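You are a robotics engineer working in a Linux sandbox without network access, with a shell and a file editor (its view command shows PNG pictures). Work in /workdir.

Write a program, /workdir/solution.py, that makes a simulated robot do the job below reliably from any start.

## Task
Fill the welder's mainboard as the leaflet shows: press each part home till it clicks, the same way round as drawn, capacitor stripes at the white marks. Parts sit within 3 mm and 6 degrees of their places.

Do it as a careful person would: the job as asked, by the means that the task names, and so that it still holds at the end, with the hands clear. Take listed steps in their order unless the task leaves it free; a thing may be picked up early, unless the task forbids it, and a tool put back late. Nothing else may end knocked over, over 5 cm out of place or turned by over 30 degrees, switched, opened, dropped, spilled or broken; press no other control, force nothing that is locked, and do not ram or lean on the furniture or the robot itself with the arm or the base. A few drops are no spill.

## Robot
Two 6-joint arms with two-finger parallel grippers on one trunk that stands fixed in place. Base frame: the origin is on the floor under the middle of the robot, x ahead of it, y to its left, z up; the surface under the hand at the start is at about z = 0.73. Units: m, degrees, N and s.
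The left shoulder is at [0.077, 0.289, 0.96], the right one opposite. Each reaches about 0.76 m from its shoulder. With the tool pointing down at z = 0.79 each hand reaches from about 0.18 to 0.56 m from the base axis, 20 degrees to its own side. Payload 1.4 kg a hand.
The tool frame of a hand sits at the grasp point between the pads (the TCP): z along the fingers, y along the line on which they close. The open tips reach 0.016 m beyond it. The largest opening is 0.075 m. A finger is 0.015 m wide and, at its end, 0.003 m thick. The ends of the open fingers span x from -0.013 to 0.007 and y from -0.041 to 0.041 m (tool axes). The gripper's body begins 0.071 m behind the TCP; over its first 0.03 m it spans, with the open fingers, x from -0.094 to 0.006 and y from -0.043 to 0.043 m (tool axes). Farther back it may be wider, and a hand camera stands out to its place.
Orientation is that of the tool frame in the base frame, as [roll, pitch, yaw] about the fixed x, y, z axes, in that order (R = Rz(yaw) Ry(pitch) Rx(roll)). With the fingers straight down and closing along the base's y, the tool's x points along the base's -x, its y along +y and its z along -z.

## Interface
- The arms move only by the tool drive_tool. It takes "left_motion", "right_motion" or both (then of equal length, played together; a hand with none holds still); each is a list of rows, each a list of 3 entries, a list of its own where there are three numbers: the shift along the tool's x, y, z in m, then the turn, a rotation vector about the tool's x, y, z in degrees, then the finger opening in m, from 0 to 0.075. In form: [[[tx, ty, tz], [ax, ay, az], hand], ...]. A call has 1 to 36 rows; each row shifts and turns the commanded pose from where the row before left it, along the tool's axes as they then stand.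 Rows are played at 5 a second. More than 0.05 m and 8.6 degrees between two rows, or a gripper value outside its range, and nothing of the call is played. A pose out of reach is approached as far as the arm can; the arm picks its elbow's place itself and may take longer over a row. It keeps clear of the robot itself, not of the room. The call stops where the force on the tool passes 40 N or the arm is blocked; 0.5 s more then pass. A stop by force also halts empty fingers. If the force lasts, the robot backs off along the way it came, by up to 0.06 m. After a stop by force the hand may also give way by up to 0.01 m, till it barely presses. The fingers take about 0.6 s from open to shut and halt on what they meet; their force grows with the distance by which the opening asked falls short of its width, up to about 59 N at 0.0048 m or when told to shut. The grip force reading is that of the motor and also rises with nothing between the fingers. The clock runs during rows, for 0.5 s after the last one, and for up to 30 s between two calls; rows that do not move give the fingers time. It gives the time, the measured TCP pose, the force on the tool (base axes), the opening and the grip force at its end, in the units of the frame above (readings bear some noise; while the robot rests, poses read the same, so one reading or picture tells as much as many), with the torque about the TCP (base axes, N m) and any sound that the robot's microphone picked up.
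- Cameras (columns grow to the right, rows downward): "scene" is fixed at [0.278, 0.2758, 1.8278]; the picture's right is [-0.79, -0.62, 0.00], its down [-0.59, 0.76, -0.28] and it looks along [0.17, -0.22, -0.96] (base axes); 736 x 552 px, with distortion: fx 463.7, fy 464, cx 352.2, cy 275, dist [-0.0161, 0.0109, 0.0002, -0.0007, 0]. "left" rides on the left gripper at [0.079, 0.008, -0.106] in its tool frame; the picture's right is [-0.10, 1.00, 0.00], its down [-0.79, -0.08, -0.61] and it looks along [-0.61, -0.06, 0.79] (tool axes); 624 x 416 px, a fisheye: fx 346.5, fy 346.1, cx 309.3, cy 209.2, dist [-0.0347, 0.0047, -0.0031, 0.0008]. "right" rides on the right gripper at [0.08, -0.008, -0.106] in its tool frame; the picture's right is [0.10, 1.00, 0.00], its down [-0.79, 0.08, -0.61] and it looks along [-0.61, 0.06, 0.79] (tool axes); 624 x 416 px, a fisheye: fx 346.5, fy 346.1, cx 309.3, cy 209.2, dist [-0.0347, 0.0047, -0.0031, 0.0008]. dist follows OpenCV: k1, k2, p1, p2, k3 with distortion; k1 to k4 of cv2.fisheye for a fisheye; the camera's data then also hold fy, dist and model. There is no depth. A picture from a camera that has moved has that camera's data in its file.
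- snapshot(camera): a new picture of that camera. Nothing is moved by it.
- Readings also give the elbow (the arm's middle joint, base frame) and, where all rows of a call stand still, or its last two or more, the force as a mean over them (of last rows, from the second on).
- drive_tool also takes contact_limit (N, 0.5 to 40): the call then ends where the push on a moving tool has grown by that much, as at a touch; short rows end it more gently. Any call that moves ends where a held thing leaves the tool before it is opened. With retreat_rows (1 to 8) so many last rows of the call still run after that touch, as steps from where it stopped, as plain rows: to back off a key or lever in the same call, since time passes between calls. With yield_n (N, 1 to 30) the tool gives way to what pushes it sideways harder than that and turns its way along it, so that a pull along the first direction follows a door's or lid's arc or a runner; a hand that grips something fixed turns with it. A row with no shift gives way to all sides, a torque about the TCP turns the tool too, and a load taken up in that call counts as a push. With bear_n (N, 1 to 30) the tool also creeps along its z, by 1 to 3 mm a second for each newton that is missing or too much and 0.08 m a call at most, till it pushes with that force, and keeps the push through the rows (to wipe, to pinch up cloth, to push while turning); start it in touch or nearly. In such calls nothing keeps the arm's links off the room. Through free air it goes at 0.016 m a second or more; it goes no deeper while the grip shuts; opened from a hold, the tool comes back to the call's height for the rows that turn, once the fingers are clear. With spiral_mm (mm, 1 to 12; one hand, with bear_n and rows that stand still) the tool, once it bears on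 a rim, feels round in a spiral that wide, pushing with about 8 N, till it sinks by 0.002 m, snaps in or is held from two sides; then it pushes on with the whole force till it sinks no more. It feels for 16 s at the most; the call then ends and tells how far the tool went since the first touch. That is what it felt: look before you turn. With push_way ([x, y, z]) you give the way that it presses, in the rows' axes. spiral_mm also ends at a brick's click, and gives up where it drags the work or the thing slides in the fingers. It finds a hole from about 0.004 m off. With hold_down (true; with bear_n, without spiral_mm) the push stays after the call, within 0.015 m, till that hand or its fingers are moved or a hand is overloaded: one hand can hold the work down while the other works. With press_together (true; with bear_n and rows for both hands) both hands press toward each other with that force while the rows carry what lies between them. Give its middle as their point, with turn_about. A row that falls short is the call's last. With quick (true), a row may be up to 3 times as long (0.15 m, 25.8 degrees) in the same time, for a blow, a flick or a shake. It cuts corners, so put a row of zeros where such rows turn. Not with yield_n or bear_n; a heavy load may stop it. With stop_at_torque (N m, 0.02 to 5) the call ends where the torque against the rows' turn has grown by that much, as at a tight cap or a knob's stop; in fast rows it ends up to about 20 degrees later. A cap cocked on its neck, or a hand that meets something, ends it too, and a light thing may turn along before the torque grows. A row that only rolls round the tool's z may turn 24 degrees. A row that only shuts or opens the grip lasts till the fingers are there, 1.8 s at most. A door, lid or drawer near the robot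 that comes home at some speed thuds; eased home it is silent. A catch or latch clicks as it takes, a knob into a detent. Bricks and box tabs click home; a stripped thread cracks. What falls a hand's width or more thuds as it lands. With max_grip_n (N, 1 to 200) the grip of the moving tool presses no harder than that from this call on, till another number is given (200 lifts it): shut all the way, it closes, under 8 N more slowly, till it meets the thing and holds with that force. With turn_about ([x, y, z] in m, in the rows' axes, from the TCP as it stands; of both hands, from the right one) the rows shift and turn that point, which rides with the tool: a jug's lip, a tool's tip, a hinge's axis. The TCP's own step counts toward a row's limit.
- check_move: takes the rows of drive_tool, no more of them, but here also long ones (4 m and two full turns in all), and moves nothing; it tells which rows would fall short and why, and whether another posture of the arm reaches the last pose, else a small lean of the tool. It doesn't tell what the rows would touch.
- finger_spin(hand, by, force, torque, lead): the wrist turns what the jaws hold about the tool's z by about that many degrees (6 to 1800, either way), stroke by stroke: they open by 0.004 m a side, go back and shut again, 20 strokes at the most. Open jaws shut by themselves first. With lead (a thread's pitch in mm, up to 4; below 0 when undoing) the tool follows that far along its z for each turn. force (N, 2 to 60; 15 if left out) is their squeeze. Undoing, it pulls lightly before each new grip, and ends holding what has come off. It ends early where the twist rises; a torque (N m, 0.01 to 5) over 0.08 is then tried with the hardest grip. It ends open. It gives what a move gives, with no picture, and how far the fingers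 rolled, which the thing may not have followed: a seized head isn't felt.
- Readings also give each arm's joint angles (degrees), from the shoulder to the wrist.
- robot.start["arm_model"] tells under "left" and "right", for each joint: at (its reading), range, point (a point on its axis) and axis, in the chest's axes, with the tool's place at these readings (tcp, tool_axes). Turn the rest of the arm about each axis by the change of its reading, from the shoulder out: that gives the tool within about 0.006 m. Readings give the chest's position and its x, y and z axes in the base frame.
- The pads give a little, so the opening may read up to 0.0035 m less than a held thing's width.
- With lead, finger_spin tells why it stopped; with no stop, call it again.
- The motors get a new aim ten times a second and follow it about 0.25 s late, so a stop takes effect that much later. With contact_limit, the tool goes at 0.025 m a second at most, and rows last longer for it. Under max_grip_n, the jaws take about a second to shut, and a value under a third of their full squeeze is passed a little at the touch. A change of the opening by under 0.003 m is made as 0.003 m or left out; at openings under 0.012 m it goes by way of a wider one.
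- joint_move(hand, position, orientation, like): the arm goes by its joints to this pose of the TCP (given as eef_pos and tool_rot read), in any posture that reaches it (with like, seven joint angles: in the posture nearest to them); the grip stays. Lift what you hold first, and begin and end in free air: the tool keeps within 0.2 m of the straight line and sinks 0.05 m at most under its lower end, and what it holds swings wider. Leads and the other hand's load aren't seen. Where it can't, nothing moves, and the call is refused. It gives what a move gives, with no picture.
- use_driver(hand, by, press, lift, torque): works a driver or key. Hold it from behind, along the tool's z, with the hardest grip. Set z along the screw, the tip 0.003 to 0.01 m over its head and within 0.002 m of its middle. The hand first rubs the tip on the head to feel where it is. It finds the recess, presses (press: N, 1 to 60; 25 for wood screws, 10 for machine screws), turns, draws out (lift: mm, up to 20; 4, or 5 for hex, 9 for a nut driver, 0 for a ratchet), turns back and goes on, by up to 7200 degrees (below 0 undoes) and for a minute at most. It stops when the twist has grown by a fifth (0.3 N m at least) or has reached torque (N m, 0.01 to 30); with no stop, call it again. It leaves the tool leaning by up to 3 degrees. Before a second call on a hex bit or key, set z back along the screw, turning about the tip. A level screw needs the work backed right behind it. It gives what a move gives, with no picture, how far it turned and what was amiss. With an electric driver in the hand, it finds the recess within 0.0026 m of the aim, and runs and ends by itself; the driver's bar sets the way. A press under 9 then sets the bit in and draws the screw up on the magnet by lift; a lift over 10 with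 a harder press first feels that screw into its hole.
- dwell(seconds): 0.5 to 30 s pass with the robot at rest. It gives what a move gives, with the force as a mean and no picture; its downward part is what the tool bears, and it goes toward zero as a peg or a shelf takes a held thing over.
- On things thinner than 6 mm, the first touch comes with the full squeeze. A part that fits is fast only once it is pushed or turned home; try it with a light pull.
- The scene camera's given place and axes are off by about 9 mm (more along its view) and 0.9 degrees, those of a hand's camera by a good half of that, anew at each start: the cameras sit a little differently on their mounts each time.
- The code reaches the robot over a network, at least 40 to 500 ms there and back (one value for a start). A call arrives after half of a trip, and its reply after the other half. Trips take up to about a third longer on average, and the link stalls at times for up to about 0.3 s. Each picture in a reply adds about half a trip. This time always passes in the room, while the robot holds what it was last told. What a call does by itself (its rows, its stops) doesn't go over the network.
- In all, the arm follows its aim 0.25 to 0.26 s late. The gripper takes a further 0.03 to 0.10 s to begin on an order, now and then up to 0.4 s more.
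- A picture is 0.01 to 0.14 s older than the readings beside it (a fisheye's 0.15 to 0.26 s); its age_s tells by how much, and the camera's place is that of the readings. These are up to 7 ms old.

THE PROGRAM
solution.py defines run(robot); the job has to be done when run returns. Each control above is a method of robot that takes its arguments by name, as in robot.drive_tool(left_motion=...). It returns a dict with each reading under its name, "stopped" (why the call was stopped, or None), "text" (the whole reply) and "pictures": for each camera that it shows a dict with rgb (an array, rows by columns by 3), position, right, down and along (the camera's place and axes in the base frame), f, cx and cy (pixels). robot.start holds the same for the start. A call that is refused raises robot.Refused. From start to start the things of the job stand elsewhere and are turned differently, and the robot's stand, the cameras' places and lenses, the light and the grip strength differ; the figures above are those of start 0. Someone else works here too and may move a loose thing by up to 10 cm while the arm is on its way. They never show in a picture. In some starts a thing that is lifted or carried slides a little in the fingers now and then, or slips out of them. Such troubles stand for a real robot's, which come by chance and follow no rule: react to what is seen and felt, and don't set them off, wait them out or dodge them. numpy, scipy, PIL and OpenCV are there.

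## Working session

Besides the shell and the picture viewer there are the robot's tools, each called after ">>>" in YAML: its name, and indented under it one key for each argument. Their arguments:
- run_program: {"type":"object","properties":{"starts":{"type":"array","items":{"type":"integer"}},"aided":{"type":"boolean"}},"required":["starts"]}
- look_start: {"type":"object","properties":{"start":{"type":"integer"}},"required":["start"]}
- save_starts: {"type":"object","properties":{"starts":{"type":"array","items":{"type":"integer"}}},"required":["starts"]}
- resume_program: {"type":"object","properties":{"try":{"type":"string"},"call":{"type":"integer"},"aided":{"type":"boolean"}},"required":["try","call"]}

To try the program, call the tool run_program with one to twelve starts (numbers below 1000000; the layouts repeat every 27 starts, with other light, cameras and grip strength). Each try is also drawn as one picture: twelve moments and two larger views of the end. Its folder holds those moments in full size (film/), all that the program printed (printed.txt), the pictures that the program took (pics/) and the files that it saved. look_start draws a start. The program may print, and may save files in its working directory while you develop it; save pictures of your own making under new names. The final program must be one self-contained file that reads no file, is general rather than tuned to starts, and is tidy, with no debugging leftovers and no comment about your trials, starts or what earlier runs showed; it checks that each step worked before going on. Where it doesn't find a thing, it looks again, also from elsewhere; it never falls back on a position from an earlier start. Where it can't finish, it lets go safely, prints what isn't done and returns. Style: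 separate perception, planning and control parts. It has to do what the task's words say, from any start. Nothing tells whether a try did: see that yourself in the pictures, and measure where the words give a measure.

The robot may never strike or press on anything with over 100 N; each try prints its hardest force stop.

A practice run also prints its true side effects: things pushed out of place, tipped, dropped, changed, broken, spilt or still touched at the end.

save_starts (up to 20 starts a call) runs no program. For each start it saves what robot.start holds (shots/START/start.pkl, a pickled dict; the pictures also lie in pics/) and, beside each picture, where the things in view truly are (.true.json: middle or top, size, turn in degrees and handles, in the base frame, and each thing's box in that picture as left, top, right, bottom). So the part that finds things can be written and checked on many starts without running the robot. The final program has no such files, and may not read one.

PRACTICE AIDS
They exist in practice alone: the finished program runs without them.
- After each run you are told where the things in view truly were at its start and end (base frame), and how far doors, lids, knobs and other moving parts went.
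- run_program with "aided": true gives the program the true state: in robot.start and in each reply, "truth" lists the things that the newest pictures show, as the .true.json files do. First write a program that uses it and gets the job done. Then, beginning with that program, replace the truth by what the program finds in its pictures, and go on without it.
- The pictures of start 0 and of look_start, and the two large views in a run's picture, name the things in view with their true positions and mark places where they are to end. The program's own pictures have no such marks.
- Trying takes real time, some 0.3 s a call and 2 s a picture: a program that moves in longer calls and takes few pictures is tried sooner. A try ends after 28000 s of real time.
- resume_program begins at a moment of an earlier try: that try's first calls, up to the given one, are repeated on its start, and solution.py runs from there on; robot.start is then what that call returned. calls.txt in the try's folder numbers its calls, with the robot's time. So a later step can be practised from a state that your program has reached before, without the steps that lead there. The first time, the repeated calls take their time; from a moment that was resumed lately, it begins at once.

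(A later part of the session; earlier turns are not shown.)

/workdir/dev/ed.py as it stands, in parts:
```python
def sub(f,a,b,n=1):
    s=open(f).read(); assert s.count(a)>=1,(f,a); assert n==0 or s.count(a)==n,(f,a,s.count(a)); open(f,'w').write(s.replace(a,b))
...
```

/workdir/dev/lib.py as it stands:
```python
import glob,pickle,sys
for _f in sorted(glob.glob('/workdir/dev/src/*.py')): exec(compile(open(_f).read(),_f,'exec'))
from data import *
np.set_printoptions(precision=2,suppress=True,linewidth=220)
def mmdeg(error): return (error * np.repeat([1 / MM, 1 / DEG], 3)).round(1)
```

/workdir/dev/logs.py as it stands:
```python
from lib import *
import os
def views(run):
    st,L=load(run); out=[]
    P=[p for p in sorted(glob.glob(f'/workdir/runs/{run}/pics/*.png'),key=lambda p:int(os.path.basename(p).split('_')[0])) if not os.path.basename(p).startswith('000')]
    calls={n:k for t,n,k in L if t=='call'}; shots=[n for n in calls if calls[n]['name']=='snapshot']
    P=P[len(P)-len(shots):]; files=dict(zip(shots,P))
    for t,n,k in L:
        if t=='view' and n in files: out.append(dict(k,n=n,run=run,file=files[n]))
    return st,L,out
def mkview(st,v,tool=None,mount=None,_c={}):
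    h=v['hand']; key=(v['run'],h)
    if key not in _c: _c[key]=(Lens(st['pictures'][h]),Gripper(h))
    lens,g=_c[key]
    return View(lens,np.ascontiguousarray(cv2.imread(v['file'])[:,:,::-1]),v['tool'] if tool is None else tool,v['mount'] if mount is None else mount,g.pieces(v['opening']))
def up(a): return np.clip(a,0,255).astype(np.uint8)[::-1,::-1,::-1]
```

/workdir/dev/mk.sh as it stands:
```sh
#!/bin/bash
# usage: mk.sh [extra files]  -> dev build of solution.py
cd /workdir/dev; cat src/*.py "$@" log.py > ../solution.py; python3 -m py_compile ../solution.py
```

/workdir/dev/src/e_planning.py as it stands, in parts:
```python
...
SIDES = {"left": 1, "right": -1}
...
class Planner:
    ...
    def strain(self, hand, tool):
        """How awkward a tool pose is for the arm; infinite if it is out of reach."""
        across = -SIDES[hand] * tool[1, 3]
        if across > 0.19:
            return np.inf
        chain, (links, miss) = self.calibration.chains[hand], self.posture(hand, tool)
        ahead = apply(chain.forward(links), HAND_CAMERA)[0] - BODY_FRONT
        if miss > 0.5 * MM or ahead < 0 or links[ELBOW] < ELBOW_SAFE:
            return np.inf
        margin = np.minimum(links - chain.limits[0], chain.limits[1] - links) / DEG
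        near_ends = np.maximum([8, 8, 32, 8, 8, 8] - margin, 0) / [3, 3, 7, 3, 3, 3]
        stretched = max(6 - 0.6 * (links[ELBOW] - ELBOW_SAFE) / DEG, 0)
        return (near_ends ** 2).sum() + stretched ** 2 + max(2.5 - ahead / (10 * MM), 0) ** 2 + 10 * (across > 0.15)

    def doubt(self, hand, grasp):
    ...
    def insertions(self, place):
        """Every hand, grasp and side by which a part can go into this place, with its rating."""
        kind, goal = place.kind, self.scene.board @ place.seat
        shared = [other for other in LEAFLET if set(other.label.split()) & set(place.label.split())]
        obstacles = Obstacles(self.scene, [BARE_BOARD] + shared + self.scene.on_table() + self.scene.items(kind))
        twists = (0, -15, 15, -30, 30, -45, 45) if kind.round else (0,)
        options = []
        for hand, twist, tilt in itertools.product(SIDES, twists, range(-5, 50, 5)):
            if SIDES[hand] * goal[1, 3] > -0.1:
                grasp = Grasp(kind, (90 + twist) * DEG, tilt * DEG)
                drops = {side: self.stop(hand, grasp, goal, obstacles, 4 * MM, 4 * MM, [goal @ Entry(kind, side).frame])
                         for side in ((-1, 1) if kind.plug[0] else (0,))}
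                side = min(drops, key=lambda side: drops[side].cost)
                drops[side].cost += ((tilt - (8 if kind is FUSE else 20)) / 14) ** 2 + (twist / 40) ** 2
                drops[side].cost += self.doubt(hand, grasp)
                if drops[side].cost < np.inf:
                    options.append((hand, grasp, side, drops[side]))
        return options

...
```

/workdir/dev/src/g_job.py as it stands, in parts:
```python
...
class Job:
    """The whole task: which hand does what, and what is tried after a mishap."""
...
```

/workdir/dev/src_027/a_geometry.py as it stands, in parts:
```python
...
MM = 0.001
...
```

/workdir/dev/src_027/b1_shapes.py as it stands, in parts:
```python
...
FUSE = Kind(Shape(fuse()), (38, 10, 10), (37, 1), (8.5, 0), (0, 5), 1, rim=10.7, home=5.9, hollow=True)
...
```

```bash
cd /workdir/dev; python3 - <<'E'
from ed import *
f='src/e_planning.py'
sub(f,"""        return (near_ends ** 2).sum() + stretched ** 2 + max(2.5 - ahead / (10 * MM), 0) ** 2 + 10 * (across > 0.15)
""","""        cramped = np.maximum([2.5 - ahead / (10 * MM), (across - 0.15) / (10 * MM)], 0)
        return (near_ends ** 2).sum() + stretched ** 2 + (cramped ** 2).sum()
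""")
E
python3 pl12.py | grep -v "^left 90\|^right 270"; cat > dv_2.py <<'E'


_fill = Job.fill
def _limited(self, place):
    if _N[0] > 260 or place.kind is not FUSE:
        return False
    return _fill(self, place)
Job.fill = _limited
_search = Job.search
def _short(self, kinds):
    if _N[0] > 260:
        raise RuntimeError("call cap")
    return _search(self, kinds)
Job.search = _short
ROUNDS = 7
E
sed -n 1,254p src/f_control.py
```

```text
[420.9  149.53 729.69] -98.28098738919297 [532.21  12.16 760.2 ] -91.3369110560524
2.2935972213745117
left fuse 45.00000000000001 [0. 0. 1.] 27.23456019212771 34.219254069678726 <lib.Place object at 0x7f3d4e2a9a90> [0.41 0.15 0.81] 25.000000000000004
[412.5  143.22 726.37] -101.21753553440324 [521.76   4.08 756.75] -92.1781823096761
2.35074520111084
right fuse -29.999999999999986 [-0.7   0.03  1.  ] 25.494842032648776 25.703171734313184 [0.36 0.12 0.73] [0.35 0.13 0.81] -9.99999999999998


# ----------------------------------------------------------------- Control

STIFFNESS = np.array([80.0, 80, 80, 10, 10, 10])
# How far a command must lead its link to drag it backward and forward.
FRICTION = np.radians([[-0.58, -2.25, -0.9, -1.3, -1.22, -0.94], [0.56, 1.75, 0.8, 1.15, 1.17, 0.94]])
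# Play between motor and link, and the lead at which it is taken up.
PLAY = np.radians([[0.19, 0.08, 0, 0, 0.12, 0.09], [0.15, 1.6, 1, 1, 1, 0.85]])
# How far a joint strays from where a short move should leave it.
SCATTER = np.radians([0.1, 0.08, 0.2, 0.08, 0.07, 0.1])
SMALLEST_MOVE = np.radians([0.04, 0.04, 0.08, 0.06, 0.06, 0.1])


class Halted(Exception):
    """The robot has cut a move short."""


class Arm:
    """One arm, moved joint by joint with its friction made up for."""

    def __init__(self, robot, hand, calibration):
        self.robot, self.hand, self.calibration = robot, hand, calibration
        self.chain = calibration.chains[hand]
        self.friction = FRICTION.copy()
        self.jaw = WIDEST
        self.correction = np.eye(4)
        self.push = np.zeros(3)
        self.sounds = []
        self.command = self.chain.read(robot.start, hand)
        self.aim = self.chain.forward(self.command)
        self.in_step = False
        self.take(robot.start)

    def take(self, reply):
        self.reply = reply
        self.sense(self.chain.read(reply, self.hand))
        self.opening = reply[self.hand + "_opening"]
        self.sounds += re.findall(r"\b(snap|pop)", reply.get("text", "").partition("heard:")[2])
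        if "heard:" in reply.get("text", ""):  #dev
            say("heard", reply["text"].partition("heard:")[2].split("\n")[0])  #dev

    def sense(self, joints):
        self.joints = joints
        self.links = joints - PLAY[0] * np.clip((self.command - joints) / PLAY[1], -1, 1)

    def tool(self, links=None):
        return self.correction @ self.calibration.tool(self.hand, self.links if links is None else links)[0]

    def jacobian(self, links, point):
        """How a point that rides with the tool moves and turns, in the base axes."""
        frame, jacobian = self.calibration.tool(self.hand, links)
        return adjoint(pose(-frame[:3, :3] @ point)) @ jacobian

    def reach(self, goal, links=None):
        return self.calibration.reach(self.hand, inverse(self.correction) @ goal,
                                      self.links if links is None else links)

    def jump(self, joints):
        """Let the arm find its own way to these joints; the command is then known exactly."""
        frame = self.chain.forward(joints)
        position = frame[:3, 3].round(4)
        angles = Rotation.from_matrix(frame[:3, :3]).as_euler("xyz", degrees=True).round(1)
        like = np.insert(np.degrees(joints), 2, 0)
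        try:
            self.robot.joint_move(hand=self.hand, position=position.tolist(), orientation=angles.tolist(),
                                  like=like.round(1).tolist())
        except self.robot.Refused:
            return
        self.aim = pose(position, Rotation.from_euler("xyz", angles, degrees=True).as_matrix())
        self.command, self.in_step = joints, True
        self.take(self.robot.dwell(seconds=0.6))

    def regain_step(self):
        """In free air: after a stop, make the robot's command the one that is assumed here."""
        if not self.in_step:
            self.jump(self.links + self.friction.mean(axis=0))

    def lose_step(self):
        """The robot has given up the command; it now holds about the pose that it reads."""
        self.aim, self.command, self.push = read_pose(self.reply, self.hand), self.joints, np.zeros(3)
        self.in_step = False

    def rows_to(self, command):
        """Rows that take the commanded pose to these joints, rounded as the robot rounds them."""
        goal, rows = self.chain.forward(command), []
        step = step_between(self.aim, goal)
        count = int(max(np.linalg.norm(step[:3]) / 0.047, np.linalg.norm(step[3:]) / (8 * DEG))) + 1
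        for left in range(count, 0, -1):
            step = step_between(self.aim, goal) / left
            shift, angles = step[:3].round(4), np.degrees(step[3:]).round(2)
            self.aim = self.aim @ pose(shift, turn(np.radians(angles)))
            rows.append([shift.tolist(), angles.tolist(), round(float(self.jaw), 4)])
        self.command = command
        return rows

    def play(self, commands):
        """Send joint commands, five a second."""
        low, high = self.chain.limits
        commands = np.clip(commands, np.where(np.arange(6) == ELBOW, 0.5 * ELBOW_MIN, low), high)
        rows = [entry for command in commands for entry in self.rows_to(command)]
        for first in range(0, len(rows), 36):
            reply = self.robot.drive_tool(**{self.hand + "_motion": rows[first:first + 36]})
            self.take(reply)
            clipped = "out of reach" in reply["text"]
            # A block between two calls isn't reported; it shows as a firm push that has gone.
            eased = -self.push[2] > 10 and reply[self.hand + "_force"][2] < -0.4 * self.push[2]
            if reply["stopped"] or clipped or eased:
                say("!!", reply["stopped"], re.findall("out of reach.*", reply["text"]), "EASED" * bool(eased and not reply["stopped"]))  #dev
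                self.lose_step()
                if clipped and not reply["stopped"]:
                    self.regain_step()
                raise Halted(reply["stopped"] or "the arm gave up its command")

    def lead(self, sides):
        return np.where(sides > 0, self.friction[1], self.friction[0])

    def slack(self, share=0.6):
        """A command under which no joint slips."""
        middle = self.friction.mean(axis=0)
        return self.links + middle + share * (np.clip(self.command - self.links, *self.friction) - middle)

    def follow(self, path, least=SMALLEST_MOVE, learn=True):
        """Take the links along a path of joint angles; a joint doesn't turn back for less than the least move."""
        commands, resting = [], self.slack()
        held, sides, run = self.links, np.zeros(6), np.zeros(6)
        for links in path:
            move = links - held
            moving = (np.abs(move) > least) | (move * sides > 0)
            turning = moving & (move * sides <= 0)
            sides = np.where(moving, np.sign(move), sides)
            if turning.any() and not commands:
                commands.append(np.where(turning, held + 0.85 * self.lead(sides), resting))
            run = np.where(turning, 0, run) + moving * np.abs(move)
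            held = np.where(moving, links, held)
            commands.append(np.where(sides == 0, resting, held + self.lead(sides)))
        self.push = np.zeros(3)
        fast = np.abs(np.diff([self.links, *path], axis=0)).max() > 4 * DEG
        self.play(commands + commands[-1:] * (3 if fast else 1))
        astray = np.abs(held - self.links).max() if learn else 0
        if astray > 1.5 * DEG:
            say("out of step", ((held - self.links) / DEG).round(1))  #dev
            self.in_step = False
        if astray > 6 * DEG:
            self.lose_step()
            raise Halted("the arm didn't follow its command")
        if learn and self.in_step:
            miss = np.clip(held - self.links, -0.6 * DEG, 0.6 * DEG) * (run > 0.5 * DEG)
            self.friction += 0.4 * miss * [sides < 0, sides > 0]
            self.friction = np.clip(self.friction, FRICTION - 0.9 * DEG, FRICTION + 0.9 * DEG)

    def line(self, links, goal, shares):
        """The joints at these shares of the straight way to a goal."""
        start, path = self.tool(links), []
        for share in shares:
            links = self.reach(blend(start, goal, share), links)[0]
            path.append(links)
        return path

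    def glide(self, *legs):
        """Move the tool in straight lines; a leg is a goal pose and a step length."""
        path = [self.links]
        for goal, pace in legs:
            step = step_between(self.tool(path[-1]), goal)
            count = int(max(np.linalg.norm(step[:3]), 0.3 * np.linalg.norm(step[3:])) / pace) + 2
            shares = np.arange(1, count + 1) / count
            path += self.line(path[-1], goal, 0.4 * shares + 0.3 * (1 - np.cos(np.pi * shares)))
        self.follow(path[1:], 2 * SMALLEST_MOVE)

    def creep(self, goal):
        """Go slowly toward a pose that the tool may not get to."""
        rows = int(np.linalg.norm(goal[:3, 3] - self.tool()[:3, 3]) / (2.5 * MM)) + 2
        self.follow(self.line(self.links, goal, np.arange(1, rows + 1) / rows), learn=False)

    def landing(self, links, grip, goal):
        """How a held part would miss its goal if the shoulder lowered it, and how the joints change that."""
        jacobian = self.jacobian(links, grip[:3, 3])
        onto_level = np.eye(6)
        onto_level[:2, 2] = -jacobian[:2, SHOULDER] / jacobian[2, SHOULDER]
        return onto_level @ pose_error(self.tool(links) @ grip, goal), onto_level @ jacobian

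    def nudge(self, grip, goal, height, leeway):
        """Bring a held part closer to this height over its goal with the fewest joints; False if it is there."""
        error, jacobian = self.landing(self.links, grip, goal)
        error[2] += height
        return self.correct(error, jacobian, leeway)

    def steer(self, goal, leeway):
        return self.correct(pose_error(self.tool(), goal), self.jacobian(self.links, np.zeros(3)), leeway)

    def correct(self, error, jacobian, leeway):
        error, jacobian = error / leeway, jacobian / leeway[:, None]
        if np.abs(error).max() < 1:
            return False
        options = []
        for count in range(1, 7):
            for chosen in map(list, itertools.combinations(range(6), count)):
                move = np.zeros(6)
                move[chosen] = np.linalg.lstsq(jacobian[:, chosen], error, rcond=None)[0]
                risk = ((jacobian[:, chosen] * SCATTER[chosen]) ** 2).sum()
                options.append((((jacobian @ move - error) ** 2).sum() + risk, move))
        move = min(options, key=lambda option: option[0])[1]
        self.follow([self.links + move * share for share in (0.5, 1)])
        return True

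    def lower(self, point, depth):
        """Lower a point that rides with the tool, by the shoulder alone."""
        move = np.eye(6)[SHOULDER] * -depth / self.jacobian(self.links, point)[2, SHOULDER]
        self.follow([self.links + move * share for share in np.linspace(0, 1, 6)[1:]], learn=False)

    def bear(self, point, force, way, goal=None, rows=5):
        """Press with a point that rides with the tool, ready to give this way, while the tool goes to a goal."""
        shares = np.linspace(0, 1, rows + 1)
        path = [self.links] * len(shares) if goal is None else self.line(self.links, goal, shares)
        jacobians = [self.jacobian(links, point) for links in path]
        giving = np.linalg.solve(jacobians[-1], np.r_[way / np.linalg.norm(way) * MM, 0, 0, 0]) / (0.05 * DEG)
        middle, band = self.friction.mean(axis=0), np.ptp(self.friction, axis=0) / 2
        ready = band * np.clip(giving + (path[-1] - self.links) / (0.3 * DEG), -1, 1)
        commands = [links + middle + ready + jacobian[:3].T @ push / STIFFNESS
                    for links, jacobian, push in zip(path, jacobians, np.linspace(self.push, force, len(shares)))]
        self.push = force
        self.play([commands[0] - 0.15 * ready] + commands[1:] + commands[-1:])

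    def relax(self):
        """Slowly take all push off the tool; a firm one in two steps, to feel that it was still there."""
        for share in (0.7, 0) if np.linalg.norm(self.push) > 15 else (0,):
            rows = 2 + int((1 - share) * np.linalg.norm(self.push) / 4)
            rest = self.links + self.friction.mean(axis=0)
            self.push = share * self.push
            self.play(np.linspace(self.command, rest + share * (self.command - rest), rows + 1)[1:])

    def set_jaw(self, opening):
        self.jaw = min(opening, WIDEST)
        self.play([self.slack(0.85)] * 2)


class Eye:
    """A hand's camera."""

    def __init__(self, robot, arm):
        self.robot, self.arm, self.gripper = robot, arm, Gripper(arm.hand)
        data = robot.start["pictures"][arm.hand]
        self.lens = Lens(data)
        self.mount = self.nominal = inverse(read_camera(data)) @ arm.chain.forward(arm.joints)

    def view(self, data):
        return View(self.lens, data["rgb"], self.arm.tool(), self.mount, self.gripper.pieces(self.arm.opening))

    def look(self):
        """A new view; the camera's data tell where the arm has crept to since its last reading."""
        arm = self.arm
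        data = self.robot.snapshot(camera=arm.hand)["pictures"][arm.hand]
        arm.sense(arm.chain.reach(read_camera(data) @ self.nominal, arm.joints)[0])
        return self.view(data)
```

```bash
cd /workdir/dev; python3 - <<'E'
from ed import *
f='src/e_planning.py'
sub(f,"for hand, twist, tilt in itertools.product(SIDES, twists, range(-5, 50, 5)):","for hand, twist, tilt in itertools.product(SIDES, twists, range(-5, 35 if kind is FUSE else 50, 5)):")
E
python3 pl12.py | grep -v "^left 90\|^right 270"; grep -h "PLAN F[12]" ../runs/02[4-6]_*/say.txt | awk '{print $4,$6}' | sort | uniq -c; nproc; ls ../runs | tail -30
```

```text
[420.9  149.53 729.69] -98.28098738919297 [532.21  12.16 760.2 ] -91.3369110560524
2.0639007091522217
right fuse -29.999999999999986 [-0.7   0.02  1.  ] 26.146329679137263 26.768758642039405 [0.36 0.16 0.73] [0.35 0.14 0.81] -9.99999999999998
[412.5  143.22 726.37] -101.21753553440324 [521.76   4.08 756.75] -92.1781823096761
2.0362229347229004
right fuse -29.999999999999986 [-0.7   0.03  1.  ] 25.494842032648776 25.703171734313184 [0.36 0.12 0.73] [0.35 0.13 0.81] -9.99999999999998
     46 F2 tilt
     12 left 0
     49 left 10
      3 left 15
      3 left 20
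      2 left 25
      2 left 30
     18 left 5
2
025_start92
025_start93
025_start96
025_start99
026_start108
026_start111
026_start112
026_start113
026_start114
026_start116
026_start117
026_start118
026_start122
026_start126
026_start135
026_start81
027_start20
027_start21
027_start22
027_start23
027_start24
027_start25
027_start26
027_start478
027_start555
027_start611
027_start688
027_start821
028_start20
028_start47
```

```bash
cd /workdir/dev; grep -h "PLAN F2" ../runs/02[4-6]_*/say.txt | awk '{print $4,$5,$6,$7,$8}' | sort | uniq -c; ./mk.sh dv_2.py
```

```text
      4 left tilt 0 side -1
      7 left tilt 0 side 0
     20 left tilt 10 side -1
      2 left tilt 20 side -1
      1 left tilt 20 side 0
      2 left tilt 25 side -1
      2 left tilt 30 side -1
      7 left tilt 5 side -1
```

>>> run_program:
  starts: [20,47,74,101]
  aided: true

```text
start 20: the program ran to its end; ended at 401 s after 172 calls; force stops 0; side effects: none; picture: runs/029_start20/film.png
truly, at the start (base frame, m): bus capacitor middle [0.567, 0.24, 0.755], turned -122.0 degrees; bus capacitor middle [0.679, 0.31, 0.755], turned -103.0 degrees; bus capacitor middle [0.56, 0.325, 0.755], turned -95.0 degrees; bus capacitor middle [0.647, 0.43, 0.755], turned -109.0 degrees; auxiliary transformer middle [0.609, -0.225, 0.751], turned -72.0 degrees; mains choke middle [0.575, -0.333, 0.753], turned -85.0 degrees; plug-in relay middle [0.464, 0.28, 0.747], turned -91.0 degrees; plug-in relay middle [0.475, 0.232, 0.747], turned -90.0 degrees; diode bridge middle [0.462, 0.393, 0.739], turned -60.0 degrees; clip-on heat sink middle [0.466, -0.207, 0.748], turned -68.0 degrees; clip-on heat sink middle [0.419, -0.236, 0.748], turned -100.0 degrees; gate driver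 card middle [0.378, -0.262, 0.752], turned -104.0 degrees; gate driver card middle [0.482, -0.389, 0.752], turned -84.0 degrees; board fuse middle [0.416, 0.155, 0.735], turned -99.0 degrees; board fuse middle [0.373, 0.219, 0.735], turned -118.0 degrees; fuse cover middle [0.346, 0.401, 0.742], turned -128.0 degrees
truly, at the end (base frame, m): bus capacitor middle [0.567, 0.24, 0.755], turned -122.0 degrees; bus capacitor middle [0.679, 0.31, 0.755], turned -103.0 degrees; bus capacitor middle [0.56, 0.325, 0.755], turned -95.0 degrees; bus capacitor middle [0.647, 0.43, 0.755], turned -109.0 degrees; auxiliary transformer middle [0.609, -0.225, 0.751], turned -72.0 degrees; mains choke middle [0.575, -0.333, 0.753], turned -85.0 degrees; plug-in relay middle [0.464, 0.28, 0.747], turned -91.0 degrees; plug-in relay middle [0.475, 0.232, 0.747], turned -90.0 degrees; diode bridge middle [0.462, 0.393, 0.739], turned -60.0 degrees; clip-on heat sink middle [0.466, -0.207, 0.748], turned -68.0 degrees; clip-on heat sink middle [0.419, -0.236, 0.748], turned -100.0 degrees; gate driver card middle [0.378, -0.262, 0.752], turned -104.0 degrees; gate driver card middle [0.482, -0.389, 0.752], turned -84.0 degrees; board fuse middle [0.455, 0.151, 0.772], turned -90.0 degrees; board fuse middle [0.482, 0.151, 0.772], turned -90.0 degrees; fuse cover middle [0.346, 0.401, 0.742], turned -128.0 degrees
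Not seated: F1 F2, D1, K2, K1, X1, X2, C5, C6, Q1, Q2, G1, G2, L1, T1, C4, C3, C2, C1
cpu 64

start 47: the program ran to its end; ended at 234 s after 127 calls; force stops 0; side effects: none; picture: runs/029_start47/film.png
truly, at the start (base frame, m): bus capacitor middle [0.567, 0.24, 0.755], turned -122.0 degrees; bus capacitor middle [0.679, 0.31, 0.755], turned -103.0 degrees; bus capacitor middle [0.56, 0.325, 0.755], turned -95.0 degrees; bus capacitor middle [0.647, 0.43, 0.755], turned -109.0 degrees; auxiliary transformer middle [0.609, -0.225, 0.751], turned -72.0 degrees; mains choke middle [0.575, -0.333, 0.753], turned -85.0 degrees; plug-in relay middle [0.464, 0.28, 0.747], turned -91.0 degrees; plug-in relay middle [0.475, 0.232, 0.747], turned -90.0 degrees; diode bridge middle [0.462, 0.393, 0.739], turned -60.0 degrees; clip-on heat sink middle [0.466, -0.207, 0.748], turned -68.0 degrees; clip-on heat sink middle [0.419, -0.236, 0.748], turned -100.0 degrees; gate driver card middle [0.378, -0.262, 0.752], turned -104.0 degrees; gate driver card middle [0.482, -0.389, 0.752], turned -84.0 degrees; board fuse middle [0.416, 0.155, 0.735], turned -99.0 degrees; board fuse middle [0.373, 0.219, 0.735], turned -118.0 degrees; fuse cover middle [0.346, 0.401, 0.742], turned -128.0 degrees
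truly, at the end (base frame, m): bus capacitor middle [0.567, 0.24, 0.755], turned -122.0 degrees; bus capacitor middle [0.679, 0.31, 0.755], turned -103.0 degrees; bus capacitor middle [0.56, 0.325, 0.755], turned -95.0 degrees; bus capacitor middle [0.647, 0.43, 0.755], turned -109.0 degrees; auxiliary transformer middle [0.609, -0.225, 0.751], turned -72.0 degrees; mains choke middle [0.575, -0.333, 0.753], turned -85.0 degrees; plug-in relay middle [0.464, 0.28, 0.747], turned -91.0 degrees; plug-in relay middle [0.475, 0.232, 0.747], turned -90.0 degrees; diode bridge middle [0.462, 0.393, 0.739], turned -60.0 degrees; clip-on heat sink middle [0.466, -0.207, 0.748], turned -68.0 degrees; clip-on heat sink middle [0.419, -0.236, 0.748], turned -100.0 degrees; gate driver card middle [0.378, -0.262, 0.752], turned -104.0 degrees; gate driver card middle [0.482, -0.389, 0.752], turned -84.0 degrees; board fuse middle [0.455, 0.151, 0.771], turned -90.0 degrees; board fuse middle [0.482, 0.151, 0.772], turned -90.0 degrees; fuse cover middle [0.346, 0.401, 0.742], turned -128.0 degrees
Not seated: F1 F2, D1, K2, K1, X1, X2, C5, C6, Q1, Q2, G1, G2, L1, T1, C4, C3, C2, C1
cpu 41

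start 74: the program ran to its end; ended at 356 s after 174 calls; force stops 0; side effects: none; picture: runs/029_start74/film.png
truly, at the start (base frame, m): bus capacitor middle [0.567, 0.24, 0.755], turned -122.0 degrees; bus capacitor middle [0.679, 0.31, 0.755], turned -103.0 degrees; bus capacitor middle [0.56, 0.325, 0.755], turned -95.0 degrees; bus capacitor middle [0.647, 0.43, 0.755], turned -109.0 degrees; auxiliary transformer middle [0.609, -0.225, 0.751], turned -72.0 degrees; mains choke middle [0.575, -0.333, 0.753], turned -85.0 degrees; plug-in relay middle [0.464, 0.28, 0.747], turned -91.0 degrees; plug-in relay middle [0.475, 0.232, 0.747], turned -90.0 degrees; diode bridge middle [0.462, 0.393, 0.739], turned -60.0 degrees; clip-on heat sink middle [0.466, -0.207, 0.748], turned -68.0 degrees; clip-on heat sink middle [0.419, -0.236, 0.748], turned -100.0 degrees; gate driver card middle [0.378, -0.262, 0.752], turned -104.0 degrees; gate driver card middle [0.482, -0.389, 0.752], turned -84.0 degrees; board fuse middle [0.416, 0.155, 0.735], turned -99.0 degrees; board fuse middle [0.373, 0.219, 0.735], turned -118.0 degrees; fuse cover middle [0.346, 0.401, 0.742], turned -128.0 degrees
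truly, at the end (base frame, m): bus capacitor middle [0.567, 0.24, 0.755], turned -122.0 degrees; bus capacitor middle [0.679, 0.31, 0.755], turned -103.0 degrees; bus capacitor middle [0.56, 0.325, 0.755], turned -95.0 degrees; bus capacitor middle [0.647, 0.43, 0.755], turned -109.0 degrees; auxiliary transformer middle [0.609, -0.225, 0.751], turned -72.0 degrees; mains choke middle [0.575, -0.333, 0.753], turned -85.0 degrees; plug-in relay middle [0.464, 0.28, 0.747], turned -91.0 degrees; plug-in relay middle [0.475, 0.232, 0.747], turned -90.0 degrees; diode bridge middle [0.462, 0.393, 0.739], turned -60.0 degrees; clip-on heat sink middle [0.466, -0.207, 0.748], turned -68.0 degrees; clip-on heat sink middle [0.419, -0.236, 0.748], turned -100.0 degrees; gate driver card middle [0.378, -0.262, 0.752], turned -104.0 degrees; gate driver card middle [0.482, -0.389, 0.752], turned -84.0 degrees; board fuse middle [0.455, 0.151, 0.772], turned -90.0 degrees; board fuse middle [0.482, 0.151, 0.772], turned -90.0 degrees; fuse cover middle [0.346, 0.401, 0.742], turned -128.0 degrees
Not seated: F1 F2, D1, K2, K1, X1, X2, C5, C6, Q1, Q2, G1, G2, L1, T1, C4, C3, C2, C1
cpu 65

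start 101: the program ran to its end; ended at 453 s after 199 calls; force stops 0; side effects: none; picture: runs/029_start101/film.png
truly, at the start (base frame, m): bus capacitor middle [0.567, 0.24, 0.755], turned -122.0 degrees; bus capacitor middle [0.679, 0.31, 0.755], turned -103.0 degrees; bus capacitor middle [0.56, 0.325, 0.755], turned -95.0 degrees; bus capacitor middle [0.647, 0.43, 0.755], turned -109.0 degrees; auxiliary transformer middle [0.609, -0.225, 0.751], turned -72.0 degrees; mains choke middle [0.575, -0.333, 0.753], turned -85.0 degrees; plug-in relay middle [0.464, 0.28, 0.747], turned -91.0 degrees; plug-in relay middle [0.475, 0.232, 0.747], turned -90.0 degrees; diode bridge middle [0.462, 0.393, 0.739], turned -60.0 degrees; clip-on heat sink middle [0.466, -0.207, 0.748], turned -68.0 degrees; clip-on heat sink middle [0.419, -0.236, 0.748], turned -100.0 degrees; gate driver card middle [0.378, -0.262, 0.752], turned -104.0 degrees; gate driver card middle [0.482, -0.389, 0.752], turned -84.0 degrees; board fuse middle [0.416, 0.155, 0.735], turned -99.0 degrees; board fuse middle [0.373, 0.219, 0.735], turned -118.0 degrees; fuse cover middle [0.346, 0.401, 0.742], turned -128.0 degrees
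truly, at the end (base frame, m): bus capacitor middle [0.567, 0.24, 0.755], turned -122.0 degrees; bus capacitor middle [0.679, 0.31, 0.755], turned -103.0 degrees; bus capacitor middle [0.56, 0.325, 0.755], turned -95.0 degrees; bus capacitor middle [0.647, 0.43, 0.755], turned -109.0 degrees; auxiliary transformer middle [0.609, -0.225, 0.751], turned -72.0 degrees; mains choke middle [0.575, -0.333, 0.753], turned -85.0 degrees; plug-in relay middle [0.464, 0.28, 0.747], turned -91.0 degrees; plug-in relay middle [0.366, -0.031, 0.747], turned -90.0 degrees; diode bridge middle [0.462, 0.393, 0.739], turned -60.0 degrees; clip-on heat sink middle [0.466, -0.207, 0.748], turned -68.0 degrees; clip-on heat sink middle [0.419, -0.236, 0.748], turned -100.0 degrees; gate driver card middle [0.378, -0.262, 0.752], turned -104.0 degrees; gate driver card middle [0.482, -0.389, 0.752], turned -84.0 degrees; board fuse middle [0.455, 0.151, 0.771], turned -90.0 degrees; board fuse middle [0.482, 0.151, 0.772], turned -90.0 degrees; fuse cover middle [0.346, 0.401, 0.742], turned -128.0 degrees
Not seated: F1 F2, D1, K2, K1, X1, X2, C5, C6, Q1, Q2, G1, G2, L1, T1, C4, C3, C2, C1
cpu 76
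```

```bash
cd /workdir; for s in 20 47 74 101; do echo "== $s"; grep  "PLAN\|shut\|down\|RESULT\|!!\|look\|search" runs/029_start$s/say.txt | cut -c1-200; done
```

```text
== 20
  41 PLAN F1 left tilt 10 side -1 cost 0.0 [0.375 0.21  0.729]  
  43 look True True [] [ 0.8 -0.8  0.4  0.1  0.2  0.1] 0.9
  45 down [ -0.    0.3 -17.7  -0.1   0.1  -0. ] [-0.   0.1  0.  -0.   0.   0.2] 0.91
  48 down [ 0.4  0.4  1.1 -0.1 -0.1  0.1] [-0.4  0.2  0.  -0.1 -0.   0.6] 0.92
  49 shut 36.9 38.0 [-0.7  0.3  0.9  0.  -0.   0.5]
  50 down [ 0.2  0.7  1.4 -0.1 -0.2  0. ] [-0.8 -0.6  0.1 -0.  -0.   0.6] 0.93
  65 RESULT F1 0
  67 PLAN F2 right tilt -30 side 0 cost 28.9 [0.416 0.144 0.729] SLANT DETOUR fuse h169 -> fuse [0.36 0.16] h178 t-30
  73 look True True [] [-0.1  0.8  0.6  0.1  0.1 -0.4] 0.65
  75 down [  8.3  -2.5 -22.7  -0.8  -0.   -0.1] [ 0.9 -0.8  0.1 -0.   0.  -0.8] 0.58
  80 down [ 4.8 -7.7  1.4 -0.6  0.1 -0.9] [ 2.2  1.  -0.   0.   0.  -2.5] 0.49
  90 search left (0.33, 0.08, 0.95, 0, 0) [('fuse', array([0.416, 0.144, 0.728]), -98, 0.93)]
  90 PLAN F2 right tilt -30 side 0 cost 28.8 [0.416 0.144 0.728] SLANT DETOUR fuse h172 -> fuse [0.36 0.16] h178 t-30
  96 look True True [] [-0.7 -0.9  1.4 -0.   0.  -0.6] 0.7
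  98 down [  8.4   1.3 -17.7   0.1  -0.   -0. ] [-0.1  0.1  0.1 -0.   0.   0.8] 0.59
 101 down [ 2.3 -5.7  0.9 -0.7  0.4 -0.4] [ 1.9 -0.7 -0.1  0.1 -0.  -2.1] 0.55
 113 search left (0.33, 0.08, 0.95, 0, 0) [('fuse', array([0.417, 0.141, 0.727]), -99, 0.81)]
 113 PLAN F2 right tilt -20 side 0 cost 31.7 [0.417 0.141 0.727] SLANT DETOUR fuse h171 -> fuse [0.36 0.12] h178 t-20
 119 look True True [] [-0.9 -1.1  1.7 -0.   0.1 -3.1] 0.7
 121 down [  5.6  -2.3 -22.4  -1.1   0.4   0.5] [ 0.5 -0.1  0.   0.   0.   2. ] 0.71
 126 down [ 2.9 -1.6  0.9  0.  -0.1 -0.3] [ 1.2  0.1 -0.   0.   0.   1.1] 0.72
 131 shut 36.9 38.0 [ 2.3 -3.1 -0.4  0.2 -0.  -0.2]
 140 set down [ 5.3  2.3  1.8  0.5 -1.  -0.3] p0.47 -3.6 [-0.1, 0.2, 1.2]
 142 PLAN F2 left tilt 10 side -1 cost 0.0 [0.365 0.122 0.727]  
 147 look True True [] [ 0.5 -0.9  1.1  0.   0.2  1.2] 0.85
 149 down [  0.9   1.4 -18.7  -0.   -0.2   0.1] [-1.3 -1.  -0.1  0.1  0.1 -1.6] 0.89
 152 down [ 0.1 -1.   1.2 -0.1 -0.1 -0. ] [-1.3  0.4 -0.1 -0.1  0.1  1.5] 0.86
 153 shut 36.9 38.0 [-2.  -1.   0.8 -0.2 -0.   1.6]
 154 down [-0.8 -0.1  1.2 -0.1 -0.1  0.1] [-0.4 -0.  -0.1 -0.1  0.1  1.6] 0.85
 169 RESULT F2 0
== 47
  43 PLAN F1 left tilt 10 side -1 cost 0.0 [0.374 0.209 0.727]  
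  45 look True True [] [ 1.6 -0.6  0.4  0.1  0.2  0.5] 0.86
  47 down [  1.7   1.8 -18.    0.3  -0.1   0.2] [ 0.  -0.4 -0.   0.   0.1  0.2] 0.91
  50 down [ 0.7  0.9  0.7  0.  -0.3  0. ] [-0.9  0.7  0.1 -0.   0.1  0.2] 0.88
  51 shut 36.8 38.0 [-0.8  1.1  1.3  0.2 -0.3  0.1]
  52 down [-0.5  1.3  0.7 -0.  -0.2  0. ] [-0.5 -0.7 -0.   0.   0.1  0.5] 0.92
  67 RESULT F1 0
  69 PLAN F2 right tilt -30 side 0 cost 31.1 [0.416 0.143 0.728] SLANT DETOUR fuse h169 -> fuse [0.36 0.16] h178 t-30
  75 look True True [] [-0.2  0.4 -0.2  0.   0.1  1.1] 0.65
  77 down [  7.5  -3.6 -24.3  -1.2   0.3   0.1] [ 0.6 -0.3  0.  -0.   0.  -0.1] 0.47
  81 down [ 3.  -3.7  0.7  0.   0.5 -0.2] [ 2.   1.3 -0.   0.   0.   0.2] 0.49
  86 shut 36.8 38.0 [ 3.3 -5.4 -0.5 -0.5  0.7 -0.7]
  94 set down [ 1.8  7.   8.6  1.5 -0.9  0. ] p0.46 2.2 [-0.9, -2.4, 0.6]
  96 PLAN F2 left tilt 10 side -1 cost 0.0 [0.362 0.167 0.727]  
 102 look True True [] [ 2.6 -1.7  0.7 -0.1  0.2  1.2] 0.89
 104 down [  1.1   0.  -17.1  -0.1  -0.4   0.2] [-0.6 -0.6 -0.  -0.   0.1  1.1] 0.87
 107 down [ 0.   0.7  0.9 -0.   0.1  0.1] [-1.2 -0.7 -0.1  0.   0.1 -0.7] 0.81
 108 shut 36.8 38.0 [-1.7 -1.1  0.8 -0.1  0.1 -1.2]
 109 down [-1.4 -0.4  1.   0.   0.1 -0.1] [ 0.2  0.3 -0.1  0.   0.1 -0.4] 0.86
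 124 RESULT F2 0
== 74
  41 PLAN F1 left tilt 10 side -1 cost 0.0 [0.374 0.209 0.73 ]  
  43 look True True [] [1.2 0.1 2.4 0.1 0.2 0.8] 0.91
  45 down [  1.    0.7 -17.7   0.1  -0.1   0. ] [ 0.1  0.2 -0.1  0.1  0.  -0.6] 0.93
  48 down [ 0.3  0.3  1.  -0.1  0.   0.2] [ 0.2 -0.5 -0.1  0.   0.   0.7] 0.89
  49 shut 37.1 38.0 [ 1.4  1.1  1.1  0.4 -0.2  0.6]
  50 down [ 0.2  0.1  1.  -0.1 -0.   0. ] [ 1.  -0.9  0.1 -0.  -0.   0.5] 0.91
  66 RESULT F1 0
  70 search left (0.33, 0.08, 0.95, 0, 0) [('fuse', array([0.416, 0.145, 0.729]), -99, 0.89)]
  70 PLAN F2 right tilt -30 side 0 cost 30.7 [0.416 0.145 0.729] SLANT DETOUR fuse h171 -> fuse [0.36 0.16] h178 t-30
  76 look True True [] [ 0.2 -1.1  0.8  0.1  0.1 -2. ] 0.58
  78 down [  8.2  -0.3 -21.8  -0.9   0.3   0.5] [ 0.6 -0.8  0.1  0.   0.  -0. ] 0.57
  82 down [ 4.6 -6.6  0.8  0.1  0.1 -0.7] [ 1.3  0.7 -0.   0.   0.  -1.1] 0.5
  92 search left (0.33, 0.08, 0.95, 0, 0) [('fuse', array([0.416, 0.142, 0.729]), -101, 0.87)]
  92 PLAN F2 right tilt -30 side 0 cost 29.1 [0.416 0.142 0.729] SLANT DETOUR fuse h169 -> fuse [0.36 0.12] h178 t-30
  98 look True True [] [-0.5 -0.9  1.1  0.1  0.2  1.3] 0.74
 100 down [  8.6  -0.9 -18.8   0.   -0.1  -0.1] [ 0.8 -0.4  0.1 -0.   0.  -1.6] 0.57
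 103 down [4.4 0.6 0.7 1.3 0.7 0. ] [ 1.6  1.4 -0.1  0.   0.  -2.3] 0.45
 115 search left (0.33, 0.08, 0.95, 0, 0) [('fuse', array([0.416, 0.141, 0.728]), -100, 0.85)]
 115 PLAN F2 right tilt -20 side 0 cost 29.8 [0.416 0.141 0.728] SLANT DETOUR fuse h170 -> fuse [0.36 0.12] h178 t-20
 121 look True True [] [-0.1 -0.1  0.5  0.   0.1  0.7] 0.6
 123 down [  5.4  -1.4 -21.9  -0.7   0.2   0.2] [ 0.4  0.   0.  -0.   0.  -1.9] 0.5
 128 down [ 1.9 -0.3  0.6  0.1 -0.3 -0.1] [ 0.8 -0.7 -0.   0.   0.   0.8] 0.68
 133 shut 36.8 38.0 [ 2.1 -2.3  0.   0.3 -0.3 -0.2]
 141 set down [ 1.7  2.2  3.7  0.4 -0.3 -0.1] p0.58 -0.7 [0.1, -0.1, 0.5]
 143 PLAN F2 left tilt 10 side -1 cost 0.0 [0.362 0.122 0.727]  
 148 look True True [] [ 1.1 -1.6  0.7 -0.   0.2 -0.1] 0.81
 150 down [ -0.2   0.3 -18.2  -0.    0.1  -0.2] [-0.2 -0.4 -0.   0.   0.1  0. ] 0.84
 153 down [ 1.  -0.3  0.7 -0.2 -0.3 -0. ] [-2.2 -0.1 -0.   0.   0.1 -0.1] 0.82
 154 shut 36.8 38.0 [-1.9  0.2  1.  -0.  -0.2  0.1]
 155 down [-1.2 -0.   0.6 -0.  -0.3 -0. ] [-0.3 -0.2 -0.1  0.   0.  -0.8] 0.82
 171 RESULT F2 0
== 101
  41 PLAN F1 left tilt 10 side -1 cost 0.0 [0.375 0.209 0.728]  
  43 look True True [] [0.1 0.8 0.7 0.1 0.2 0.2] 0.87
  45 down [  1.    0.1 -17.   -0.    0.1   0.1] [-0.3  0.1 -0.   0.   0.1 -0.1] 0.92
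  48 down [ 0.4  0.   0.8 -0.1  0.  -0. ] [ 0.1  0.  -0.  -0.   0.1  0.6] 0.9
  49 shut 36.8 38.0 [0.  0.8 1.  0.1 0.1 0.7]
  50 down [ 0.7 -0.4  1.   0.1  0.  -0. ] [-0.9  0.3 -0.1 -0.   0.   0.4] 0.93
  68 RESULT F1 0
  70 PLAN F2 right tilt -30 side 0 cost 32.4 [0.416 0.145 0.729] SLANT DETOUR fuse h169 -> fuse [0.36 0.16] h178 t-30
  76 look True True [] [ 0.1  0.2  0.5  0.1  0.1 -1.1] 0.61
  78 down [  8.7  -2.6 -22.2  -0.8   0.1   0.1] [ 0.2 -0.9  0.1 -0.   0.   0.4] 0.55
  83 down [ 4.3 -6.4  1.6 -0.2  0.3 -0.5] [ 2.   0.9 -0.1  0.   0.  -0.9] 0.52
  93 search left (0.33, 0.08, 0.95, 0, 0) [('fuse', array([0.416, 0.146, 0.727]), -100, 0.89)]
  93 PLAN F2 left tilt 0 side 0 cost 1.1 [0.481 0.224 0.726]  DETOUR relay h-92 -> relay [ 0.36 -0.04] h-92 t0
  95 look True True [] [-2.3 -4.4  1.7 -0.5 -0.5  0.6] 0.93
  97 down [  1.9  -2.5 -32.3  -0.   -0.2  -0.1] [-0.1  0.5  0.6 -0.6  0.2  0.5] 0.86
 101 down [ 1.4 -2.4 -3.6 -0.1 -0.  -0.1] [-0.1  0.6 -0.3  0.6  1.   1.1] 0.75
 103 shut 23.0 24.0 [-1.2  1.4 -0.7  0.4  0.6  0. ]
 111 set down [ 0.8 -0.8  7.4 -0.2 -0.2 -0. ] p0.58 2.8 [-1.5, 2.3, 2.0]
 115 search left (0.33, 0.08, 0.95, 0, 0) [('fuse', array([0.417, 0.145, 0.727]), -101, 0.8)]
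 115 PLAN F2 right tilt -30 side 0 cost 36.3 [0.417 0.145 0.727] SLANT DETOUR fuse h169 -> fuse [0.36 0.16] h178 t-30
 121 look True True [] [-0.8  0.2  1.2  0.1  0.1  1. ] 0.55
 123 down [  7.7  -2.1 -19.4  -0.4   0.2  -0. ] [ 0.5 -0.7  0.1 -0.   0.  -0. ] 0.57
 127 down [ 4.  -3.5  1.4 -0.4 -0.  -0.1] [ 1.6 -0.8 -0.1  0.   0.  -1.9] 0.49
 137 search left (0.33, 0.08, 0.95, 0, 0) [('fuse', array([0.415, 0.143, 0.727]), -101, 0.93)]
 137 PLAN F2 right tilt -30 side 0 cost 18.1 [0.415 0.143 0.727] SLANT DETOUR fuse h169 -> fuse [0.36 0.16] h178 t-30
 143 look True True [] [-0.1 -1.4  0.5  0.   0.1  1.4] 0.67
 145 down [  7.7  -4.1 -19.9  -0.7   0.2  -0. ] [ 0.2 -0.7  0.1 -0.   0.  -0.1] 0.54
 149 down [ 2.6 -2.6  1.2 -0.1  0.3 -0. ] [ 1.3 -0.1  0.1 -0.   0.  -0.5] 0.51
 153 shut 36.8 38.0 [ 1.6 -4.5 -0.1 -0.6  0.6 -0.8]
 163 set down [ 4.4  3.9  6.7  1.2 -1.3 -0.4] p0.55 0.1 [0.3, -0.4, -0.2]
 165 PLAN F2 left tilt 10 side -1 cost 0.0 [0.364 0.164 0.727]  
 170 look True True [] [-0.5 -0.3  0.7  0.   0.2  1. ] 0.83
 172 down [  0.3   0.5 -18.6   0.   -0.1   0.2] [-0.3  0.1 -0.1  0.1  0.1 -1. ] 0.86
 175 down [-1.1  0.6  0.9  0.1  0.4  0.1] [-1.9 -0.2 -0.2  0.   0.1  0.2] 0.85
 178 shut 36.8 38.0 [ 0.7 -1.6  0.2 -0.1 -0.7 -0.2]
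 179 down [ 0.7 -0.2  0.1 -0.  -0.5 -0. ] [ 0.7  0.1 -0.1  0.  -0.   0. ] 0.85
 196 RESULT F2 0
```

```bash
cd /workdir; ls runs/029_start20/pics | tail -60 | tr '\n' ' '; sed -n 70,92p runs/029_start20/calls.txt | cut -c1-260; cat dev/log.py
```

```text
050_left.json 050_left.png 053_left.json 053_left.png 057_left.json 057_left.png 060_left.json 060_left.png 063_left.json 063_left.png 066_left.json 066_left.png 070_left.json 070_left.png 072_left.json 072_left.png 074_left.json 074_left.png 082_left.json 082_left.png 095_right.json 095_right.png 097_right.json 097_right.png 103_right.json 103_right.png 116_left.json 116_left.png 124_right.json 124_right.png 126_right.json 126_right.png 129_right.json 129_right.png 144_left.json 144_left.png 151_right.json 151_right.png 153_right.json 153_right.png 158_right.json 158_right.png 170_right.json 170_right.png 182_left.json 182_left.png 184_left.json 184_left.png 188_left.json 188_left.png 190_left.json 190_left.png 193_left.json 193_left.png 195_left.json 195_left.png 197_left.json 197_left.png 204_left.json 204_left.png 70 148.6 s dwell
71 156.7 s drive_tool
72 158.7 s drive_tool
73 158.9 s snapshot
74 164.0 s drive_tool
75 164.3 s snapshot
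76 166.2 s drive_tool
77 167.8 s drive_tool
78 169.6 s drive_tool
79 172.8 s drive_tool
80 173.2 s snapshot
81 175.1 s drive_tool
82 176.7 s drive_tool
83 178.4 s drive_tool
84 180.1 s drive_tool
85 187.9 s drive_tool
86 195.6 s drive_tool
87 196.6 s joint_move
88 198.0 s dwell
89 202.1 s drive_tool
90 202.4 s snapshot
91 212.4 s drive_tool
92 213.4 s joint_move


import pickle as _pk, time as _time, traceback as _tb
_LOG=[]; _N=[0]
def note(tag,**k): _LOG.append((tag,_N[0],k))
_TXT=[]
np.set_printoptions(suppress=True,linewidth=200,legacy='1.25') if int(np.__version__[0])>1 else np.set_printoptions(suppress=True,linewidth=200)
def mmdeg(error): return (error * np.repeat([1 / MM, 1 / DEG], 3)).round(1)
def say(*a):
    _TXT.append(f'{_N[0]:4d} '+' '.join(map(str,a)))
    with open('say.txt','a') as f: f.write(_TXT[-1]+'\n')
class _Rec:
    def __init__(s,robot): s.r=robot; s.start=robot.start; s.Refused=robot.Refused
    def __getattr__(s,name):
        def call(**k):
            rep=getattr(s.r,name)(**k); _N[0]+=1
            note('call',name=name,args=k,reply={a:({c:{x:y for x,y in p.items() if x!='rgb'} for c,p in b.items()} if a=='pictures' and b else b) for a,b in rep.items()})
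            return rep
        return call
_view=Eye.view
def _v(s,data):
    v=_view(s,data); v.n=_N[0]; note('view',hand=s.arm.hand,tool=s.arm.tool(),mount=s.mount,opening=s.arm.opening,links=s.arm.links,joints=s.arm.joints,command=s.arm.command); return v
Eye.view=_v
_run=run
def run(robot):
    t=_time.process_time()
    try: _run(_Rec(robot))
    finally:
        _pk.dump((robot.start,_LOG),open('log.pkl','wb')); print('cpu',round(_time.process_time()-t),' '.join(l.split('RESULT')[1].strip().replace(' ',':') for l in _TXT if 'RESULT' in l and not l.endswith(' 0')))
```

```bash
cd /workdir; python3 - <<'E'
import cv2,numpy as np
fs=['095','097','103','126','129','153','158','170']
ims=[cv2.imread(f'runs/029_start20/pics/{f}_right.png') for f in fs]
for i,f in zip(ims,fs): cv2.putText(i,f,(5,20),0,.7,(0,0,255),2)
cv2.imwrite('/tmp/a.png',np.vstack([np.hstack(ims[1:3]),np.hstack([ims[4],ims[6]])]))
E
cd dev; python3 - <<'E'
from logs import *
st,L,V=views('029_start20')
for t,n,k in L:
    if t=='call' and 74<=n<=86:
        r=k['reply']
        print(n,k['name'],r.get('right_eef_pos'),r.get('right_force'),r.get('right_joint angles'),r.get('right_opening'),r.get('stopped'))
E
```

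```text
74 drive_tool [0.3894, 0.1698, 0.7732] [-3.6, -11.6, 2.8] [67.0, 71.9, 0.0, 49.7, 46.9, 119.7, -104.8] 0.042 None
75 snapshot None None None None None
76 drive_tool [0.3909, 0.1718, 0.7703] [-1.5, -7.2, 3.2] [67.0, 72.6, 0.0, 49.4, 45.8, 120.0, -104.2] 0.042 None
77 drive_tool [0.3902, 0.1669, 0.7659] [-2.1, -7.2, 2.8] [66.9, 73.0, 0.0, 49.4, 46.6, 120.4, -103.8] 0.042 None
78 drive_tool [0.3962, 0.1697, 0.7634] [-5.9, -12.2, 3.3] [66.4, 74.9, 0.0, 46.0, 48.0, 120.0, -105.0] 0.042 None
79 drive_tool [0.3966, 0.1721, 0.7596] [-9.5, -11.5, 8.4] [66.4, 75.9, 0.0, 45.0, 47.7, 119.8, -105.1] 0.0418 None
80 snapshot None None None None None
81 drive_tool [0.3972, 0.1733, 0.7596] [-2.5, 5.0, 1.3] [66.4, 76.2, 0.0, 44.2, 47.9, 119.8, -104.2] 0.0422 None
82 drive_tool [0.3967, 0.1726, 0.7594] [-4.2, -2.9, 0.1] [66.4, 76.2, 0.0, 44.3, 47.9, 119.7, -103.8] 0.0422 None
83 drive_tool [0.3969, 0.1725, 0.7597] [-0.2, 12.6, 0.4] [66.4, 76.2, 0.0, 44.1, 48.0, 119.8, -103.4] 0.0422 None
84 drive_tool [0.3969, 0.1706, 0.7596] [-7.0, -7.4, 0.7] [66.4, 76.1, 0.0, 44.3, 48.3, 119.8, -103.1] 0.0422 None
85 drive_tool [0.3324, 0.1708, 0.8407] [3.0, 10.9, -1.5] [73.1, 62.6, 0.0, 52.6, 57.7, 121.3, -95.2] 0.042 None
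86 drive_tool [0.3311, -0.46, 0.9557] [0.4, -0.8, 2.4] [-27.0, 17.8, 0.0, 89.4, 72.5, 90.1, -25.8] 0.042 None
```

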